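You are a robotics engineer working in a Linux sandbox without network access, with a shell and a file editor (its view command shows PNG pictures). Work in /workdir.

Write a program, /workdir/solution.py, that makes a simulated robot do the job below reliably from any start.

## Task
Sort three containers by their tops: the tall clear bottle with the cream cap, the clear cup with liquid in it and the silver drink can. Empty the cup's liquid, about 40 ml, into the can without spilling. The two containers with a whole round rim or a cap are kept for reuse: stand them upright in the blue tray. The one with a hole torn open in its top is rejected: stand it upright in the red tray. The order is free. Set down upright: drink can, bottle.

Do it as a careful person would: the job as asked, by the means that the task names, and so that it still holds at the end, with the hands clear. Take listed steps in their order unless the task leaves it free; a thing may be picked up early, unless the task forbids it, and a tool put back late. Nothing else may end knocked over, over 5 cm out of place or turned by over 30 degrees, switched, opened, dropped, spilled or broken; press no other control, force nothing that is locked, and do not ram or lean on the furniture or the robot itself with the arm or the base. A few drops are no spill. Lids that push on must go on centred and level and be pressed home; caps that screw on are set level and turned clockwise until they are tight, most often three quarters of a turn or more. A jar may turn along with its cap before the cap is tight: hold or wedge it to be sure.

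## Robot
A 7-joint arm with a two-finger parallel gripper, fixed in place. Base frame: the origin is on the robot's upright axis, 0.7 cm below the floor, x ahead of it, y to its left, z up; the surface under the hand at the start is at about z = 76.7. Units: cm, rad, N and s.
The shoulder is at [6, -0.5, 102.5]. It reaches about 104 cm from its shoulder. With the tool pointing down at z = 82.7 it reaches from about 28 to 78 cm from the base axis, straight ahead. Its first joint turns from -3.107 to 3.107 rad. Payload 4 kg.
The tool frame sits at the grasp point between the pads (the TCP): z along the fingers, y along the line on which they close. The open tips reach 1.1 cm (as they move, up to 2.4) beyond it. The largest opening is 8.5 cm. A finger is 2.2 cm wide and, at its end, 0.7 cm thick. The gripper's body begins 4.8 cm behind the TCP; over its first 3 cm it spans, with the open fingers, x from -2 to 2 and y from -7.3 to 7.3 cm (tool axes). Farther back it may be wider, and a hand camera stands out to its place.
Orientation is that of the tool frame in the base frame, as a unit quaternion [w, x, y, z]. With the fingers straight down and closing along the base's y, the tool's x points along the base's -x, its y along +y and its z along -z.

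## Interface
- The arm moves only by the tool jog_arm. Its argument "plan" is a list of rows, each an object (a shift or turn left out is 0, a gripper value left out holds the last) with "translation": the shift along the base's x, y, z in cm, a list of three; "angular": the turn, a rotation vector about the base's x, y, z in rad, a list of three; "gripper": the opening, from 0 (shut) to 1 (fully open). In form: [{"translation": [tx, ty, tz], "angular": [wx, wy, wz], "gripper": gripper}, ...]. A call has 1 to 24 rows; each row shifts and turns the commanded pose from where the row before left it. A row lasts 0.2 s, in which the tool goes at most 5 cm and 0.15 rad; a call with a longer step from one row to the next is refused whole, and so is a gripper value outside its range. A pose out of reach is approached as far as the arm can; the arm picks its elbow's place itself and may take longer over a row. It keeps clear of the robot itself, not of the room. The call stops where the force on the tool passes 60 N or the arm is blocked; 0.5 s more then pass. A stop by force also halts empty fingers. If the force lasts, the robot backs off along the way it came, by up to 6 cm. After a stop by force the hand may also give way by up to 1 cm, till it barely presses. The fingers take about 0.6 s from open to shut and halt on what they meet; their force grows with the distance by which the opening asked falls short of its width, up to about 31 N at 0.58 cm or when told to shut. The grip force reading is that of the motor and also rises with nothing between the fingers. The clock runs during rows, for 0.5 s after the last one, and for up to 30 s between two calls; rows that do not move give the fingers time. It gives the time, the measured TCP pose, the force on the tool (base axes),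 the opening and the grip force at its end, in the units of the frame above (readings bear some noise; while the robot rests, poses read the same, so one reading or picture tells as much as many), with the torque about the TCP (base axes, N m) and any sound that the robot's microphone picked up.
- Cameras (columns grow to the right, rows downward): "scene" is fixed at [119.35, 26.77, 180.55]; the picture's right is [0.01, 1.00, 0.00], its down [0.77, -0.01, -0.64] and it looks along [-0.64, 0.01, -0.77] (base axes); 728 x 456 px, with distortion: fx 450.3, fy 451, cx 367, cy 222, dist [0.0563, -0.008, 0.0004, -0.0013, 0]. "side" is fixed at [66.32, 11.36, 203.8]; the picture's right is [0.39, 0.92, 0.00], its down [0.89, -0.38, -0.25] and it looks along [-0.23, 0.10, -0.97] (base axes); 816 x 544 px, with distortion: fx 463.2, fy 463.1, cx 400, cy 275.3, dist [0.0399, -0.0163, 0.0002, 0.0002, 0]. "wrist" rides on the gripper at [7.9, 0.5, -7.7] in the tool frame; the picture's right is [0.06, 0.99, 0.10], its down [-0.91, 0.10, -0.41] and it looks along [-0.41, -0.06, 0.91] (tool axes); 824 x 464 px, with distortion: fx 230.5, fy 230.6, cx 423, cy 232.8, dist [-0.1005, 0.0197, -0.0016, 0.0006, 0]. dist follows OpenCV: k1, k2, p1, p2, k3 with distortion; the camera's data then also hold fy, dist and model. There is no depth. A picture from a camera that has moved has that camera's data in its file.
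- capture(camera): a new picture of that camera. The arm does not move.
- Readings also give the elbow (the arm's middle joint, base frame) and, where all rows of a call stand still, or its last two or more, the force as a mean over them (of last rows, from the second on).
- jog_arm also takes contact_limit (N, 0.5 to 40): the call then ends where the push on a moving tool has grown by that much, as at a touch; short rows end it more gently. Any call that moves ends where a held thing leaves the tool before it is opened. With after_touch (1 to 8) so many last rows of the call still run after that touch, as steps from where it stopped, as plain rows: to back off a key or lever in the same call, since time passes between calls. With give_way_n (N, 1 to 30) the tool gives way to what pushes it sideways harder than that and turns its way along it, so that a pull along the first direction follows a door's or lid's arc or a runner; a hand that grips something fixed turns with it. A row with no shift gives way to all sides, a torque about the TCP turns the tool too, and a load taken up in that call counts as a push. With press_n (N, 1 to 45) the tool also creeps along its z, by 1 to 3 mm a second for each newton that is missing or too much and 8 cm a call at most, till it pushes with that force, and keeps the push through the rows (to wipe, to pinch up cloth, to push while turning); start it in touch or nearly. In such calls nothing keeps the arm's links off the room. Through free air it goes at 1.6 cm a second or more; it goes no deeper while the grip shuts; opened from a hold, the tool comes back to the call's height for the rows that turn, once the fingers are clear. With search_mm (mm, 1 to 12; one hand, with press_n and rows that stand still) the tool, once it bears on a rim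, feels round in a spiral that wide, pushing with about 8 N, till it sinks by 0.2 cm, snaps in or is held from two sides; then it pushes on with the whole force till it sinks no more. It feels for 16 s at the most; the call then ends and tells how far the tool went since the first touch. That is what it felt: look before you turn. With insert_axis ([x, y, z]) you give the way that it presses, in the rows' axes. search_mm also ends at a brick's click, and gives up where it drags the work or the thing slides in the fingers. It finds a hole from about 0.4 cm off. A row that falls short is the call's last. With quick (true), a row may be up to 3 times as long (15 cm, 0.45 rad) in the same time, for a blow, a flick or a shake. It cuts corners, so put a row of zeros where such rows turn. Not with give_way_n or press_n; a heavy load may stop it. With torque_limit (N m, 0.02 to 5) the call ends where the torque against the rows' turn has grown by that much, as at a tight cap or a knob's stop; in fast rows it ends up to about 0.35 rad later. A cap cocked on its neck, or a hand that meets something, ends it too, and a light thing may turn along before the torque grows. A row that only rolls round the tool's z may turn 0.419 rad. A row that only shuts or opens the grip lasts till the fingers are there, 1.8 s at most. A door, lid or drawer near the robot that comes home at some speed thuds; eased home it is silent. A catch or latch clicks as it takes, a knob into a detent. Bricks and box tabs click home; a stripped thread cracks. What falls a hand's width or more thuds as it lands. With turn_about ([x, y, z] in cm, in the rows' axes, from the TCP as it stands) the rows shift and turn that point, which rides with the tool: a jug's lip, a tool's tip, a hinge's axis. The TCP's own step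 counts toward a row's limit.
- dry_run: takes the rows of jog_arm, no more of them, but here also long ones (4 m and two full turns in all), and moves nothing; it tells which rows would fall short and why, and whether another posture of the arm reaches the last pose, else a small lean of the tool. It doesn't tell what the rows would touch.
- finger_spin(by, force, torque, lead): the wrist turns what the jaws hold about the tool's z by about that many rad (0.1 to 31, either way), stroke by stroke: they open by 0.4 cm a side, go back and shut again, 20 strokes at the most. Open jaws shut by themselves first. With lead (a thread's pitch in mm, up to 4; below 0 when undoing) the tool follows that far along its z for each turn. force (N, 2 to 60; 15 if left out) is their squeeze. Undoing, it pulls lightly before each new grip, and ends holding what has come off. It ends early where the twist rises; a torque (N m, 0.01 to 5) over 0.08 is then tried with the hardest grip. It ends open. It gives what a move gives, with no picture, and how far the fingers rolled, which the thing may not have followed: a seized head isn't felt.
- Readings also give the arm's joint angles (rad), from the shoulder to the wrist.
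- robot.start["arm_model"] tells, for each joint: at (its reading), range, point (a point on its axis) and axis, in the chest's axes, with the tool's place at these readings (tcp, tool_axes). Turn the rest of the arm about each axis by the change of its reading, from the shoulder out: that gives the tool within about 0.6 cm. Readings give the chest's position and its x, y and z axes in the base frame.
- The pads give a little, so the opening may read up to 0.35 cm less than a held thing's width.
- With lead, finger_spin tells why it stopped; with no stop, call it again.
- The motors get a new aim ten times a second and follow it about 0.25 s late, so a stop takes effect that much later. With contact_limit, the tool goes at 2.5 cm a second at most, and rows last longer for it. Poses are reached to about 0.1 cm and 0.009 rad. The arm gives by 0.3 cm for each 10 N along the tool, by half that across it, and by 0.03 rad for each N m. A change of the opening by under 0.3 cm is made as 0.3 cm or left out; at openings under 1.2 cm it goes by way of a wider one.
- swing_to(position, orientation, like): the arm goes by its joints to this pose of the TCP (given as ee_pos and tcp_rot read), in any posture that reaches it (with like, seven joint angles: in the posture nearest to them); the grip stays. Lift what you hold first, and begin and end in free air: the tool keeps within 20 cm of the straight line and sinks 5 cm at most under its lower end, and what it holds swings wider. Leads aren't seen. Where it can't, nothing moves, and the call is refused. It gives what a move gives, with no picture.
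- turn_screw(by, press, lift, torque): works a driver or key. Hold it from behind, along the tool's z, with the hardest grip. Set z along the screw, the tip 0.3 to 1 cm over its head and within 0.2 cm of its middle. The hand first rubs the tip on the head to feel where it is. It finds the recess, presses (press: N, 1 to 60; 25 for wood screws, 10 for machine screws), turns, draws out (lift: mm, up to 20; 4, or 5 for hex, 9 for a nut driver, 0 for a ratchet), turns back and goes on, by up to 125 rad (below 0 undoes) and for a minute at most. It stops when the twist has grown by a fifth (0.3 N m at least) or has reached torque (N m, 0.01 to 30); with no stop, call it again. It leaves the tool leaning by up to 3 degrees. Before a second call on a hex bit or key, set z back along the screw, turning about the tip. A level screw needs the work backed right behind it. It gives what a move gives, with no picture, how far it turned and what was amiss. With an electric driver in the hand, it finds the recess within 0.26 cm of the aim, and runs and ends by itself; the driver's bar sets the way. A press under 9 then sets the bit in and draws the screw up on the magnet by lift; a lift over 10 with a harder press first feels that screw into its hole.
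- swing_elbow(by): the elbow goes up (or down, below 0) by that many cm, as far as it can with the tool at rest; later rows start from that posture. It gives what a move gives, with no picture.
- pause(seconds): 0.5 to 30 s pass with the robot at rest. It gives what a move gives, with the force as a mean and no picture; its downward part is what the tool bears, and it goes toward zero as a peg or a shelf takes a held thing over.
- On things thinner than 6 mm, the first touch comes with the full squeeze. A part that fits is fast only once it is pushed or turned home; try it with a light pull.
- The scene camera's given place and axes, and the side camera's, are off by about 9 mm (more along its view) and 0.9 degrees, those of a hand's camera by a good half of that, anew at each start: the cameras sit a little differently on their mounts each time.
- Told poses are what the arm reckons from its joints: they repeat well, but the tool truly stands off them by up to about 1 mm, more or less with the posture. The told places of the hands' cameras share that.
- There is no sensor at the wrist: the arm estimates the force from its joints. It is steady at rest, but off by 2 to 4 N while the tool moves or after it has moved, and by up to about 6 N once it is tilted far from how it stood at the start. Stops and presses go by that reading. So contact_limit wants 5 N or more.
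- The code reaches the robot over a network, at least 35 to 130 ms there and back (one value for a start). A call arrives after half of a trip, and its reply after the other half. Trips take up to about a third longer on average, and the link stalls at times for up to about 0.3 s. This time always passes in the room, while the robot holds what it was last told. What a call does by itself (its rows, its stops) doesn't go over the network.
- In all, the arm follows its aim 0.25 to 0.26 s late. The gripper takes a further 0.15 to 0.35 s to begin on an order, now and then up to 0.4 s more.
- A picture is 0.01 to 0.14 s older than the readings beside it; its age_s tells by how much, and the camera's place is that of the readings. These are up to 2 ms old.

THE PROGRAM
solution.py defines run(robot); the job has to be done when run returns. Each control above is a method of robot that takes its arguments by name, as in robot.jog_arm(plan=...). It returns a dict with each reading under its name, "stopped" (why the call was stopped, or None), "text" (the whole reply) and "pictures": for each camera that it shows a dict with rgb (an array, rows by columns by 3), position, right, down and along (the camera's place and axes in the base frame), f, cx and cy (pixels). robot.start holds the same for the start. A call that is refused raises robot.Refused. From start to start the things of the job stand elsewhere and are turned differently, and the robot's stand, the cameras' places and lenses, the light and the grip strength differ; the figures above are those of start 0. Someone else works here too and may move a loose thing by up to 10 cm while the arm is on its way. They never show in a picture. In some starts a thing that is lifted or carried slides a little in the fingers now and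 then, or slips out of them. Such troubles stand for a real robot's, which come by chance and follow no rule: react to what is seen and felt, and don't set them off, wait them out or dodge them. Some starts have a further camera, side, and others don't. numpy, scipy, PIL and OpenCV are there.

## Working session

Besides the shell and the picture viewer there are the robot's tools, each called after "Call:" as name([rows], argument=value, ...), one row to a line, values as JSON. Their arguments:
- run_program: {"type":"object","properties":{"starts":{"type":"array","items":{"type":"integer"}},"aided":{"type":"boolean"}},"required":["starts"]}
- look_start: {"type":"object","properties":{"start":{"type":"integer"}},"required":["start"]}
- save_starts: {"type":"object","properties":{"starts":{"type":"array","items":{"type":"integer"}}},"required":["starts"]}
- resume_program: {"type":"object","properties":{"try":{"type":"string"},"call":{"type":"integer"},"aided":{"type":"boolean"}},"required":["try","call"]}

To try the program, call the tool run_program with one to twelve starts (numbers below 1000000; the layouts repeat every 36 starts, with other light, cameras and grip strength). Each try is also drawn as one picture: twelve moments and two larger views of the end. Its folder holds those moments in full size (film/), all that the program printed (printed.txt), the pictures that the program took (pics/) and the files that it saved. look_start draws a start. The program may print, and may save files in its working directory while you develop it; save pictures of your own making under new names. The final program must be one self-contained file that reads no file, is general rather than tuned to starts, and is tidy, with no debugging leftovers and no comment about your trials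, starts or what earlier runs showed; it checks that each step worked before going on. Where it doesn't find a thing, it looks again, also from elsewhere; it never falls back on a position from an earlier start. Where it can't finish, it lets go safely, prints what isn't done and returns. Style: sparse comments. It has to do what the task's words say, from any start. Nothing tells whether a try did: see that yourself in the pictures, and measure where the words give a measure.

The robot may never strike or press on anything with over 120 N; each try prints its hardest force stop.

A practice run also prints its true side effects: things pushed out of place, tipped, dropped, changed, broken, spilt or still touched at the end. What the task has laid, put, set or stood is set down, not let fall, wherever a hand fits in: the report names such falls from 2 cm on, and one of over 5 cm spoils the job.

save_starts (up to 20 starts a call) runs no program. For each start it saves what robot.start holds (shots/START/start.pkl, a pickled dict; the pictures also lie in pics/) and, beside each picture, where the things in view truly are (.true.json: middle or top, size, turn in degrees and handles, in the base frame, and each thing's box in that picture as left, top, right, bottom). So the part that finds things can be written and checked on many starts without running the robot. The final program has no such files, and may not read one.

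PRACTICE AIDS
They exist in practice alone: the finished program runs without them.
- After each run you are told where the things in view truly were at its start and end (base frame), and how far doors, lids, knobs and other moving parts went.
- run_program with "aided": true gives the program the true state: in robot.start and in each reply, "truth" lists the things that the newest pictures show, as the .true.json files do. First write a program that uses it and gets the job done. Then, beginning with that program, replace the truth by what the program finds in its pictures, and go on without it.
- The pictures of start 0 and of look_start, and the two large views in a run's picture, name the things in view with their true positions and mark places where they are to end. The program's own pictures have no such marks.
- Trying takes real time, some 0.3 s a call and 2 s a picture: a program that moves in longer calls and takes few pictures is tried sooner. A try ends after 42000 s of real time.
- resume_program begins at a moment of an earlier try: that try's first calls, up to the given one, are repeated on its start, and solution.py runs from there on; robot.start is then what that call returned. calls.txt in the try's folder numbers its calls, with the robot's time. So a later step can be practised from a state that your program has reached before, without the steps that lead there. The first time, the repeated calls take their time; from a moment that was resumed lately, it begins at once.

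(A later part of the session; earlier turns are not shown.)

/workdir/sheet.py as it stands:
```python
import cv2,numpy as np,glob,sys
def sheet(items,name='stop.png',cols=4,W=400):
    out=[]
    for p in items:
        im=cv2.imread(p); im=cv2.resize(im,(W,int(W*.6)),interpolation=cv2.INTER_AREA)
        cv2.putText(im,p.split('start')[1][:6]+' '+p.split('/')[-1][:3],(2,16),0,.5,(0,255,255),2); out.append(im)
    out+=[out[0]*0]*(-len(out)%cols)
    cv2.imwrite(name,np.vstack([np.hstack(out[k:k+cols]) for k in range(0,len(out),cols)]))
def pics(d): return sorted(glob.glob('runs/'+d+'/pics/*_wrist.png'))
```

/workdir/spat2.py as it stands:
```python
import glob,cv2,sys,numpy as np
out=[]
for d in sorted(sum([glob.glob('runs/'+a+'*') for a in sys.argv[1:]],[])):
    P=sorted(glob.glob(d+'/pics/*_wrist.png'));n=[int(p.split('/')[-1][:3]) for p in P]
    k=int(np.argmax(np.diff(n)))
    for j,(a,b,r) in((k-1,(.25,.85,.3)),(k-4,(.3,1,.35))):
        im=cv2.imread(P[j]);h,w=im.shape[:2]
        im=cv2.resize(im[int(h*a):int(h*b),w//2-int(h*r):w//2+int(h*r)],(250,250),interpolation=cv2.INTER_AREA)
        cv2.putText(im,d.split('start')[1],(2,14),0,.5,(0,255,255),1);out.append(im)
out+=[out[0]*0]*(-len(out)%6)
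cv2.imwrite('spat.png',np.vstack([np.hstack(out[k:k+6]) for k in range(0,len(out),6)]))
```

Call:
run_program(starts=[348229,949790,217335,675438,885932,785820,799429,473451,856384])

```text
start 348229: the program ran to its end; ended at 587 s after 326 calls; force stops 0; side effects: none; picture: runs/090_start348229/film.png
truly, at the start (base frame, cm): alcohol dipping cup middle [33.8, -10.6, 79.8], turned -61.0 degrees; empty drink can middle [31.4, 10.3, 84.1], turned -31.0 degrees; blue sorting tray middle [39.1, 28.9, 78.8], turned 179.0 degrees; red sorting tray middle [27.2, 62.6, 78.8], turned -125.0 degrees; alcohol bottle middle [81.9, 17.2, 86.4], turned -157.0 degrees
truly, at the end (base frame, cm): alcohol dipping cup middle [38.9, 24.6, 80.2], turned -33.0 degrees; empty drink can middle [27.2, 62.6, 84.5], turned -20.0 degrees; blue sorting tray middle [39.1, 28.9, 78.8], turned 179.0 degrees; red sorting tray middle [27.2, 62.6, 78.8], turned -125.0 degrees; alcohol bottle middle [39.3, 33.3, 85.6], turned -105.0 degrees; bottle cap middle [39.3, 33.3, 93.8], turned -105.0 degrees; grey heating plate plug middle [50.5, 17.6, 80.0], turned -1.0 degrees; grey USB plug middle [58.3, 17.5, 84.1], turned -1.0 degrees; power strip switch middle [54.6, 17.5, 79.7], turned to -11.0 degrees (shut -11.0, open 11.0); white phone charger middle [58.3, 17.5, 81.1], turned -1.0 degrees; white charging lead middle [56.9, 8.7, 80.9]; yellow power strip middle [56.1, 17.5, 78.2], turned -1.0 degrees; black iron plug middle [61.9, 17.4, 80.0], turned -1.0 degrees; grey heating plate cord middle [50.3, -8.8, 77.6]; white charging plug middle [57.9, -4.5, 77.2], turned 86.0 degrees
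truly, parts that move: heating plate switch turns from -11 (shut) to 11 (open) degrees: -11 at the start, -11 to -11 on the way, -11 at the end; power strip switch turns from -11 (shut) to 11 (open) degrees: -11 at the start, -11 to -11 on the way, -11 at the end; pliers handle turns from 0 (shut) to 32 (open) degrees: -0 at the start, -0 to -0 on the way, -0 at the end; tweezer leaf turns from 0 (shut) to 4 (open) degrees: -0 at the start, -0 to -0 on the way, -0 at the end; soldering iron switch turns from -11 (shut) to 11 (open) degrees: -11 at the start, -11 to -11 on the way, -11 at the end; mouse wheel turns from -1440 (shut) to 1440 (open) degrees: 0 at the start, 0 to 0 on the way, 0 at the end; parts scale tare button slides from 0 (shut) to 2 (open) mm: -0 at the start, -0 to -0 on the way, -0 at the end

start 949790: the program ran to its end; ended at 610 s after 331 calls; force stops 0; side effects: none; picture: runs/090_start949790/film.png
truly, at the start (base frame, cm): alcohol dipping cup middle [34.5, -13.5, 79.9], turned 73.0 degrees; empty drink can middle [36.3, 7.8, 84.2], turned 103.0 degrees; blue sorting tray middle [37.8, 21.2, 78.9], turned -103.0 degrees; red sorting tray middle [41.6, 43.7, 78.9], turned 5.0 degrees; alcohol bottle middle [85.5, 8.7, 86.5], turned -162.0 degrees; white charging lead middle [60.0, 2.3, 81.0]; grey heating plate cord middle [51.9, -14.6, 77.6]; grey USB plug middle [62.0, 10.9, 84.1], turned -6.0 degrees; grey heating plate plug middle [54.2, 11.7, 80.0], turned -6.0 degrees; white charging plug middle [59.8, -11.0, 77.3], turned 81.0 degrees; white phone charger middle [62.0, 10.9, 81.1], turned -6.0 degrees; power strip switch middle [58.3, 11.2, 79.8], turned to -11.0 degrees (shut -11.0, open 11.0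); blue test phone middle [59.0, -18.7, 77.3], turned 84.0 degrees; yellow power strip middle [59.8, 11.1, 78.3], turned -6.0 degrees; black iron plug middle [65.5, 10.5, 80.0], turned -6.0 degrees; clear screw pot middle [66.3, -15.9, 78.3], turned -96.0 degrees
truly, at the end (base frame, cm): alcohol dipping cup middle [42.7, 20.2, 80.3], turned 140.0 degrees; empty drink can middle [41.5, 43.5, 84.6], turned 178.0 degrees; blue sorting tray middle [37.8, 21.2, 78.9], turned -103.0 degrees; red sorting tray middle [41.6, 43.7, 78.9], turned 5.0 degrees; alcohol bottle middle [33.3, 22.2, 85.7], turned -99.0 degrees; bottle cap middle [33.3, 22.2, 93.9], turned -99.0 degrees; grey heating plate plug middle [54.2, 11.7, 80.0], turned -6.0 degrees; grey USB plug middle [62.0, 10.9, 84.1], turned -6.0 degrees; power strip switch middle [58.3, 11.2, 79.8], turned to -11.0 degrees (shut -11.0, open 11.0); white phone charger middle [62.0, 10.9, 81.1], turned -6.0 degrees; yellow power strip middle [59.8, 11.1, 78.3], turned -6.0 degrees; white charging lead middle [60.0, 2.3, 81.0]; black iron plug middle [65.5, 10.5, 80.0], turned -6.0 degrees; grey heating plate cord middle [51.9, -14.6, 77.6]; white charging plug middle [59.8, -11.0, 77.3], turned 81.0 degrees
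truly, parts that move: power strip switch turns from -11 (shut) to 11 (open) degrees: -11 at the start, -11 to -11 on the way, -11 at the end; heating plate switch turns from -11 (shut) to 11 (open) degrees: -11 at the start, -11 to -11 on the way, -11 at the end; pliers handle turns from 0 (shut) to 32 (open) degrees: -0 at the start, -0 to -0 on the way, -0 at the end; tweezer leaf turns from 0 (shut) to 4 (open) degrees: -0 at the start, -0 to -0 on the way, -0 at the end; soldering iron switch turns from -11 (shut) to 11 (open) degrees: -11 at the start, -11 to -11 on the way, -11 at the end; parts scale tare button slides from 0 (shut) to 2 (open) mm: -0 at the start, -0 to -0 on the way, -0 at the end

start 217335: the program ran to its end; ended at 591 s after 335 calls; force stops 0; side effects: none; picture: runs/090_start217335/film.png
truly, at the start (base frame, cm): alcohol dipping cup middle [41.6, 1.2, 79.2], turned 148.0 degrees; empty drink can middle [42.7, 9.9, 83.5], turned 122.0 degrees; blue sorting tray middle [41.0, 29.6, 78.2], turned 96.0 degrees; red sorting tray middle [27.8, 50.7, 78.2], turned 8.0 degrees; alcohol bottle middle [83.4, 15.2, 85.8], turned -155.0 degrees; grey heating plate plug middle [51.9, 14.3, 79.4], turned 1.0 degrees; grey USB plug middle [59.7, 14.5, 83.5], turned 1.0 degrees; power strip switch middle [56.0, 14.4, 79.1], turned to -11.0 degrees (shut -11.0, open 11.0)
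truly, at the end (base frame, cm): alcohol dipping cup middle [45.5, 30.1, 79.6], turned -156.0 degrees; empty drink can middle [27.7, 51.0, 83.9], turned 142.0 degrees; blue sorting tray middle [41.0, 29.6, 78.2], turned 96.0 degrees; red sorting tray middle [27.8, 50.7, 78.2], turned 8.0 degrees; alcohol bottle middle [36.6, 28.8, 85.0], turned -102.0 degrees; bottle cap middle [36.6, 28.8, 93.2], turned -102.0 degrees; grey heating plate plug middle [51.9, 14.3, 79.4], turned 1.0 degrees; grey USB plug middle [59.7, 14.5, 83.5], turned 1.0 degrees; power strip switch middle [56.0, 14.4, 79.1], turned to -11.0 degrees (shut -11.0, open 11.0); white phone charger middle [59.7, 14.5, 80.5], turned 1.0 degrees; yellow power strip middle [57.5, 14.4, 77.6], turned 1.0 degrees; black iron plug middle [63.3, 14.5, 79.4], turned 1.0 degrees; white charging lead middle [58.8, 5.7, 80.3]; white tablet frame middle [69.6, 34.7, 77.7], turned -102.0 degrees; dark green phone board middle [72.1, 14.4, 77.5], turned -89.0 degrees; beige rag middle [56.8, 54.9, 76.3], its own corners [[50.1, 61.2, 76.3], [48.8, 51.4, 76.3], [63.5, 48.9, 76.3], [64.7, 58.6, 76.3]], 100% lying open
truly, parts that move: power strip switch turns from -11 (shut) to 11 (open) degrees: -11 at the start, -11 to -11 on the way, -11 at the end; heating plate switch turns from -11 (shut) to 11 (open) degrees: -11 at the start, -11 to -11 on the way, -11 at the end; pliers handle turns from 0 (shut) to 32 (open) degrees: 0 at the start, 0 to 0 on the way, 0 at the end; tweezer leaf turns from 0 (shut) to 4 (open) degrees: -0 at the start, -0 to -0 on the way, -0 at the end; soldering iron switch turns from -11 (shut) to 11 (open) degrees: -11 at the start, -11 to -11 on the way, -11 at the end; parts scale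 tare button slides from 0 (shut) to 2 (open) mm: -0 at the start, -0 to -0 on the way, -0 at the end

start 675438: the program ran to its end; ended at 590 s after 325 calls; force stops 0; side effects: none; picture: runs/090_start675438/film.png
truly, at the start (base frame, cm): alcohol dipping cup middle [41.1, 7.5, 79.8], turned -104.0 degrees; empty drink can middle [39.2, 19.3, 84.0], turned 37.0 degrees; blue sorting tray middle [45.3, 41.7, 78.7], turned -23.0 degrees; red sorting tray middle [35.3, 70.2, 78.7], turned 127.0 degrees; alcohol bottle middle [84.5, 20.6, 86.3], turned -156.0 degrees
truly, at the end (base frame, cm): alcohol dipping cup middle [43.5, 37.6, 80.2], turned -92.0 degrees; empty drink can middle [35.3, 70.1, 84.4], turned 45.0 degrees; blue sorting tray middle [45.3, 41.7, 78.7], turned -23.0 degrees; red sorting tray middle [35.3, 70.2, 78.7], turned 127.0 degrees; alcohol bottle middle [47.3, 45.9, 85.5], turned -123.0 degrees; bottle cap middle [47.3, 45.9, 93.8], turned -123.0 degrees; grey heating plate plug middle [53.1, 20.5, 79.9], turned 0.0 degrees; grey USB plug middle [60.9, 20.5, 84.0], turned 0.0 degrees; power strip switch middle [57.2, 20.5, 79.6], turned to -11.0 degrees (shut -11.0, open 11.0); white phone charger middle [60.9, 20.5, 81.0], turned 0.0 degrees; yellow power strip middle [58.7, 20.5, 78.1], turned 0.0 degrees; black iron plug middle [64.5, 20.4, 79.9], turned 0.0 degrees; white charging lead middle [60.8, 11.9, 81.0]; white tablet frame middle [69.4, 38.1, 78.3], turned -113.0 degrees
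truly, parts that move: heating plate switch turns from -11 (shut) to 11 (open) degrees: -11 at the start, -11 to -11 on the way, -11 at the end; power strip switch turns from -11 (shut) to 11 (open) degrees: -11 at the start, -11 to -11 on the way, -11 at the end; tweezer leaf turns from 0 (shut) to 4 (open) degrees: -0 at the start, -0 to -0 on the way, -0 at the end; pliers handle turns from 0 (shut) to 32 (open) degrees: -0 at the start, -0 to -0 on the way, -0 at the end; soldering iron switch turns from -11 (shut) to 11 (open) degrees: -11 at the start, -11 to -11 on the way, -11 at the end; parts scale tare button slides from 0 (shut) to 2 (open) mm: -0 at the start, -0 to -0 on the way, -0 at the end

start 885932: the program ran to its end; ended at 598 s after 326 calls; force stops 0; side effects: none; picture: runs/090_start885932/film.png
truly, at the start (base frame, cm): alcohol dipping cup middle [32.0, -8.7, 78.4], turned 6.0 degrees; empty drink can middle [35.9, -0.7, 82.7], turned 92.0 degrees; blue sorting tray middle [36.7, 22.9, 77.4], turned 117.0 degrees; red sorting tray middle [32.5, 48.6, 77.4], turned -31.0 degrees; alcohol bottle middle [88.2, 14.1, 85.0], turned -154.0 degrees
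truly, at the end (base frame, cm): alcohol dipping cup middle [40.7, 25.1, 78.8], turned -10.0 degrees; empty drink can middle [32.4, 48.7, 83.1], turned 122.0 degrees; blue sorting tray middle [36.7, 22.9, 77.4], turned 117.0 degrees; red sorting tray middle [32.5, 48.7, 77.4], turned -31.0 degrees; alcohol bottle middle [32.5, 20.7, 84.2], turned -86.0 degrees; bottle cap middle [32.5, 20.7, 92.4], turned -86.0 degrees; grey heating plate plug middle [56.7, 13.0, 78.6], turned 2.0 degrees; power strip switch middle [60.8, 13.1, 78.3], turned to -11.0 degrees (shut -11.0, open 11.0); grey USB plug middle [64.5, 13.2, 82.7], turned 2.0 degrees; white phone charger middle [64.5, 13.2, 79.7], turned 2.0 degrees; yellow power strip middle [62.3, 13.2, 76.8], turned 2.0 degrees; white charging lead middle [63.7, 4.4, 79.6]; black iron plug middle [68.1, 13.3, 78.6], turned 2.0 degrees
truly, parts that move: heating plate switch turns from -11 (shut) to 11 (open) degrees: -11 at the start, -11 to -11 on the way, -11 at the end; power strip switch turns from -11 (shut) to 11 (open) degrees: -11 at the start, -11 to -11 on the way, -11 at the end; pliers handle turns from 0 (shut) to 32 (open) degrees: 0 at the start, 0 to 0 on the way, 0 at the end; tweezer leaf turns from 0 (shut) to 4 (open) degrees: -0 at the start, -0 to -0 on the way, -0 at the end; soldering iron switch turns from -11 (shut) to 11 (open) degrees: -11 at the start, -11 to -11 on the way, -11 at the end

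start 785820: the program ran to its end; ended at 622 s after 330 calls; force stops 0; side effects: none; picture: runs/090_start785820/film.png
truly, at the start (base frame, cm): alcohol dipping cup middle [35.1, -9.7, 78.9], turned -67.0 degrees; empty drink can middle [35.9, 6.6, 83.2], turned 151.0 degrees; blue sorting tray middle [32.7, 24.0, 77.9], turned -76.0 degrees; red sorting tray middle [34.2, 51.6, 77.9], turned 106.0 degrees; alcohol bottle middle [84.0, 19.0, 85.5], turned -152.0 degrees; grey heating plate cord middle [54.9, -9.8, 76.6]; white charging lead middle [60.1, 8.3, 80.0]; grey heating plate plug middle [52.7, 16.5, 79.0], turned 4.0 degrees
truly, at the end (base frame, cm): alcohol dipping cup middle [37.3, 25.3, 79.3], turned 40.0 degrees; empty drink can middle [34.3, 51.7, 83.6], turned -120.0 degrees; blue sorting tray middle [32.7, 24.0, 77.9], turned -76.0 degrees; red sorting tray middle [34.3, 51.6, 77.9], turned 106.0 degrees; alcohol bottle middle [28.1, 23.0, 84.7], turned -90.0 degrees; bottle cap middle [28.1, 23.0, 92.9], turned -90.0 degrees; grey heating plate plug middle [52.7, 16.5, 79.0], turned 4.0 degrees; power strip switch middle [56.7, 16.8, 78.8], turned to -11.0 degrees (shut -11.0, open 11.0); grey USB plug middle [60.4, 17.1, 83.2], turned 4.0 degrees; white phone charger middle [60.4, 17.1, 80.1], turned 4.0 degrees; yellow power strip middle [58.2, 16.9, 77.3], turned 4.0 degrees; white charging lead middle [60.1, 8.3, 80.0]; black iron plug middle [64.0, 17.3, 79.0], turned 4.0 degrees; grey heating plate cord middle [54.9, -9.8, 76.6]
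truly, parts that move: heating plate switch turns from -11 (shut) to 11 (open) degrees: -11 at the start, -11 to -11 on the way, -11 at the end; power strip switch turns from -11 (shut) to 11 (open) degrees: -11 at the start, -11 to -11 on the way, -11 at the end; pliers handle turns from 0 (shut) to 32 (open) degrees: -0 at the start, -0 to -0 on the way, -0 at the end; tweezer leaf turns from 0 (shut) to 4 (open) degrees: -0 at the start, -0 to -0 on the way, -0 at the end; soldering iron switch turns from -11 (shut) to 11 (open) degrees: -11 at the start, -11 to -11 on the way, -11 at the end; parts scale tare button slides from 0 (shut) to 2 (open) mm: -0 at the start, -0 to -0 on the way, -0 at the end

start 799429: the program ran to its end; ended at 597 s after 329 calls; force stops 0; side effects: none; picture: runs/090_start799429/film.png
truly, at the start (base frame, cm): alcohol dipping cup middle [4.3, -22.6, 79.6], turned -64.0 degrees; empty drink can middle [9.0, -33.7, 83.9], turned -81.0 degrees; blue sorting tray middle [28.0, -26.9, 78.6], turned 176.0 degrees; red sorting tray middle [60.0, -22.7, 78.6], turned 13.0 degrees; alcohol bottle middle [21.7, -79.6, 86.2], turned 119.0 degrees; grey heating plate plug middle [18.8, -48.3, 79.8], turned -85.0 degrees; grey USB plug middle [19.5, -56.1, 83.9], turned -85.0 degrees; power strip switch middle [19.1, -52.4, 79.5], turned to -11.0 degrees (shut -11.0, open 11.0)
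truly, at the end (base frame, cm): alcohol dipping cup middle [27.6, -31.5, 80.0], turned -36.0 degrees; empty drink can middle [60.0, -22.6, 84.3], turned -46.0 degrees; blue sorting tray middle [28.0, -26.9, 78.6], turned 176.0 degrees; red sorting tray middle [60.0, -22.7, 78.6], turned 13.0 degrees; alcohol bottle middle [28.3, -22.4, 85.4], turned -167.0 degrees; bottle cap middle [28.3, -22.4, 93.6], turned -167.0 degrees; grey heating plate plug middle [18.8, -48.3, 79.8], turned -85.0 degrees; power strip switch middle [19.1, -52.4, 79.5], turned to -11.0 degrees (shut -11.0, open 11.0); grey USB plug middle [19.5, -56.1, 83.9], turned -85.0 degrees; white phone charger middle [19.5, -56.1, 80.9], turned -85.0 degrees; yellow power strip middle [19.3, -53.9, 78.0], turned -85.0 degrees; white charging lead middle [10.7, -57.1, 81.0]; black iron plug middle [19.8, -59.7, 79.8], turned -85.0 degrees
truly, parts that move: power strip switch turns from -11 (shut) to 11 (open) degrees: -11 at the start, -11 to -11 on the way, -11 at the end; pliers handle turns from 0 (shut) to 32 (open) degrees: -0 at the start, -0 to -0 on the way, -0 at the end; tweezer leaf turns from 0 (shut) to 4 (open) degrees: -0 at the start, -0 to -0 on the way, -0 at the end

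start 473451: the program ran to its end; ended at 674 s after 372 calls; force stops 0; side effects: none; picture: runs/090_start473451/film.png
truly, at the start (base frame, cm): alcohol dipping cup middle [44.4, -3.7, 78.1], turned -173.0 degrees; empty drink can middle [26.8, 14.5, 82.4], turned -76.0 degrees; blue sorting tray middle [39.3, 34.2, 77.1], turned 111.0 degrees; red sorting tray middle [30.2, 58.7, 77.1], turned 137.0 degrees; alcohol bottle middle [84.7, 22.1, 84.7], turned -154.0 degrees; grey heating plate plug middle [53.3, 21.0, 78.2], turned 2.0 degrees; grey USB plug middle [61.1, 21.2, 82.4], turned 2.0 degrees; power strip switch middle [57.4, 21.1, 78.0], turned to -11.0 degrees (shut -11.0, open 11.0); white phone charger middle [61.1, 21.2, 79.3], turned 2.0 degrees; yellow power strip middle [58.9, 21.2, 76.5], turned 2.0 degrees; white charging lead middle [60.2, 12.2, 79.2]; black iron plug middle [64.7, 21.3, 78.2], turned 2.0 degrees
truly, at the end (base frame, cm): alcohol dipping cup middle [35.1, 32.6, 78.5], turned -111.0 degrees; empty drink can middle [30.3, 58.7, 82.8], turned 15.0 degrees; blue sorting tray middle [39.3, 34.2, 77.1], turned 111.0 degrees; red sorting tray middle [30.2, 58.7, 77.1], turned 137.0 degrees; alcohol bottle middle [43.4, 35.9, 83.9], turned -127.0 degrees; bottle cap middle [43.4, 35.9, 92.1], turned -127.0 degrees; grey heating plate plug middle [53.3, 21.0, 78.2], turned 2.0 degrees; grey USB plug middle [61.1, 21.2, 82.4], turned 2.0 degrees; power strip switch middle [57.4, 21.1, 78.0], turned to -11.0 degrees (shut -11.0, open 11.0); white phone charger middle [61.1, 21.2, 79.3], turned 2.0 degrees; beige rag middle [57.9, 61.7, 75.1], its own corners [[51.1, 67.9, 75.2], [49.9, 58.1, 75.2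], [64.6, 55.7, 75.1], [65.7, 65.4, 75.2]], 100% lying open; yellow power strip middle [58.9, 21.2, 76.5], turned 2.0 degrees; black iron plug middle [64.7, 21.3, 78.2], turned 2.0 degrees; white tablet frame middle [71.1, 41.9, 76.6], turned -102.0 degrees
truly, parts that move: power strip switch turns from -11 (shut) to 11 (open) degrees: -11 at the start, -11 to -11 on the way, -11 at the end; heating plate switch turns from -11 (shut) to 11 (open) degrees: -11 at the start, -11 to -11 on the way, -11 at the end; tweezer leaf turns from 0 (shut) to 4 (open) degrees: -0 at the start, -0 to -0 on the way, -0 at the end; pliers handle turns from 0 (shut) to 32 (open) degrees: 0 at the start, 0 to 0 on the way, 0 at the end; soldering iron switch turns from -11 (shut) to 11 (open) degrees: -11 at the start, -11 to -11 on the way, -11 at the end; parts scale tare button slides from 0 (shut) to 2 (open) mm: -0 at the start, -0 to -0 on the way, -0 at the end

start 856384: the program ran to its end; ended at 767 s after 471 calls; force stops 0; side effects: none; picture: runs/090_start856384/film.png
truly, at the start (base frame, cm): alcohol dipping cup middle [34.9, -6.0, 79.0], turned 163.0 degrees; empty drink can middle [36.2, 7.2, 83.3], turned 109.0 degrees; blue sorting tray middle [36.6, 26.4, 78.0], turned 173.0 degrees; red sorting tray middle [30.4, 64.1, 78.0], turned -71.0 degrees; alcohol bottle middle [81.5, 16.4, 85.6], turned -153.0 degrees; grey heating plate cord middle [52.0, -11.9, 76.7]; brown power strip cord middle [48.8, -29.9, 76.6]; blue test phone middle [59.7, -14.8, 76.4], turned 93.0 degrees; white charging plug middle [59.3, -7.0, 76.4], turned 90.0 degrees; white charging lead middle [57.3, 6.1, 80.1]; heating plate switch middle [57.0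, -36.6, 80.9], turned to -11.0 degrees (shut -11.0, open 11.0); clear screw pot middle [66.5, -10.9, 77.4], turned -87.0 degrees; white cleaning dish middle [68.0, -20.8, 77.8], turned -87.0 degrees; grey heating plate plug middle [50.1, 14.5, 79.1], turned 3.0 degrees
truly, at the end (base frame, cm): alcohol dipping cup middle [37.1, 31.0, 79.4], turned -171.0 degrees; empty drink can middle [30.3, 64.2, 83.7], turned 155.0 degrees; blue sorting tray middle [36.6, 26.4, 78.0], turned 173.0 degrees; red sorting tray middle [30.4, 64.1, 78.0], turned -71.0 degrees; alcohol bottle middle [36.1, 21.9, 84.8], turned -109.0 degrees; bottle cap middle [36.1, 21.9, 93.0], turned -109.0 degrees; grey heating plate plug middle [50.1, 14.5, 79.1], turned 3.0 degrees; grey USB plug middle [57.9, 14.9, 83.3], turned 3.0 degrees; power strip switch middle [54.2, 14.7, 78.9], turned to -11.0 degrees (shut -11.0, open 11.0); white phone charger middle [57.9, 14.9, 80.2], turned 3.0 degrees; yellow power strip middle [55.7, 14.8, 77.4], turned 3.0 degrees; white charging lead middle [57.3, 6.1, 80.1]; black iron plug middle [61.5, 15.1, 79.1], turned 3.0 degrees; white tablet frame middle [67.0, 36.2, 77.5], turned -103.0 degrees
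truly, parts that move: heating plate switch turns from -11 (shut) to 11 (open) degrees: -11 at the start, -11 to -11 on the way, -11 at the end; power strip switch turns from -11 (shut) to 11 (open) degrees: -11 at the start, -11 to -11 on the way, -11 at the end; pliers handle turns from 0 (shut) to 32 (open) degrees: -0 at the start, -0 to -0 on the way, -0 at the end; tweezer leaf turns from 0 (shut) to 4 (open) degrees: -0 at the start, -0 to -0 on the way, -0 at the end; soldering iron switch turns from -11 (shut) to 11 (open) degrees: -11 at the start, -11 to -11 on the way, -11 at the end; parts scale tare button slides from 0 (shut) to 2 (open) mm: -0 at the start, -0 to -0 on the way, -0 at the end
```

```bash
cd /workdir && grep -H . runs/090_*/printed.txt; python3 spat2.py 090
```

```text
(no output)
```

View /workdir/spat.png

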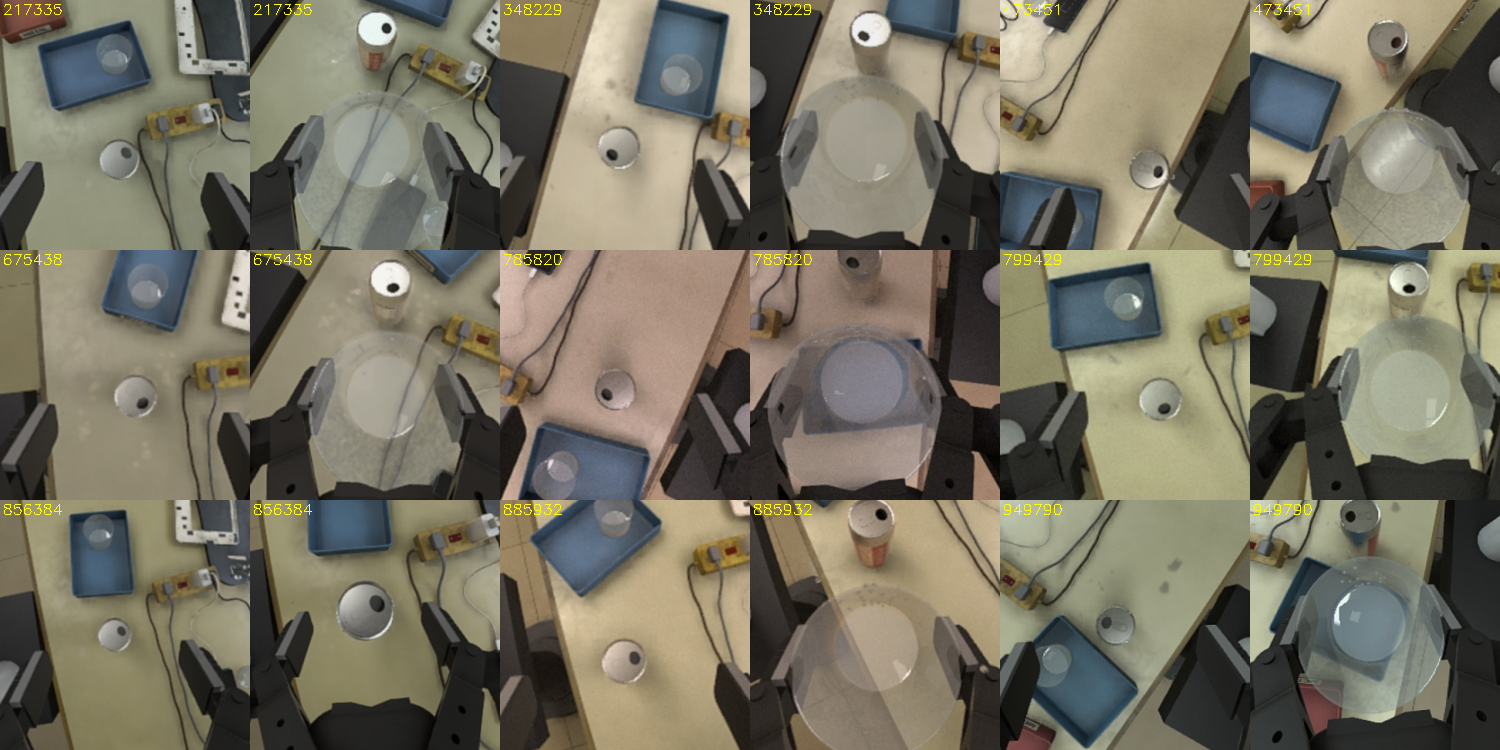

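```bash
cd /workdir && python3 - <<'E'
from sheet import *
a=pics('090_start949790');b=pics('090_start856384')
print([p[-13:-10] for p in a]);print([p[-13:-10] for p in b])
sheet(a[-19:-13:2]+a[-14:-13]+b[-19:-11])
E
```

```text
['000', '002', '006', '011', '017', '021', '025', '029', '033', '040', '045', '050', '055', '060', '065', '070', '076', '080', '086', '089', '095', '098', '104', '108', '118', '121', '131', '135', '144', '149', '152', '313', '322', '328', '331', '340', '349', '353', '356', '360', '364', '368', '371']
['000', '002', '006', '011', '017', '021', '025', '029', '033', '040', '045', '050', '055', '060', '065', '070', '076', '080', '086', '089', '094', '097', '102', '105', '116', '119', '128', '133', '142', '146', '150', '295', '299', '303', '306', '459', '468', '472', '475', '485', '493', '497', '500', '504', '507', '512', '515']
```

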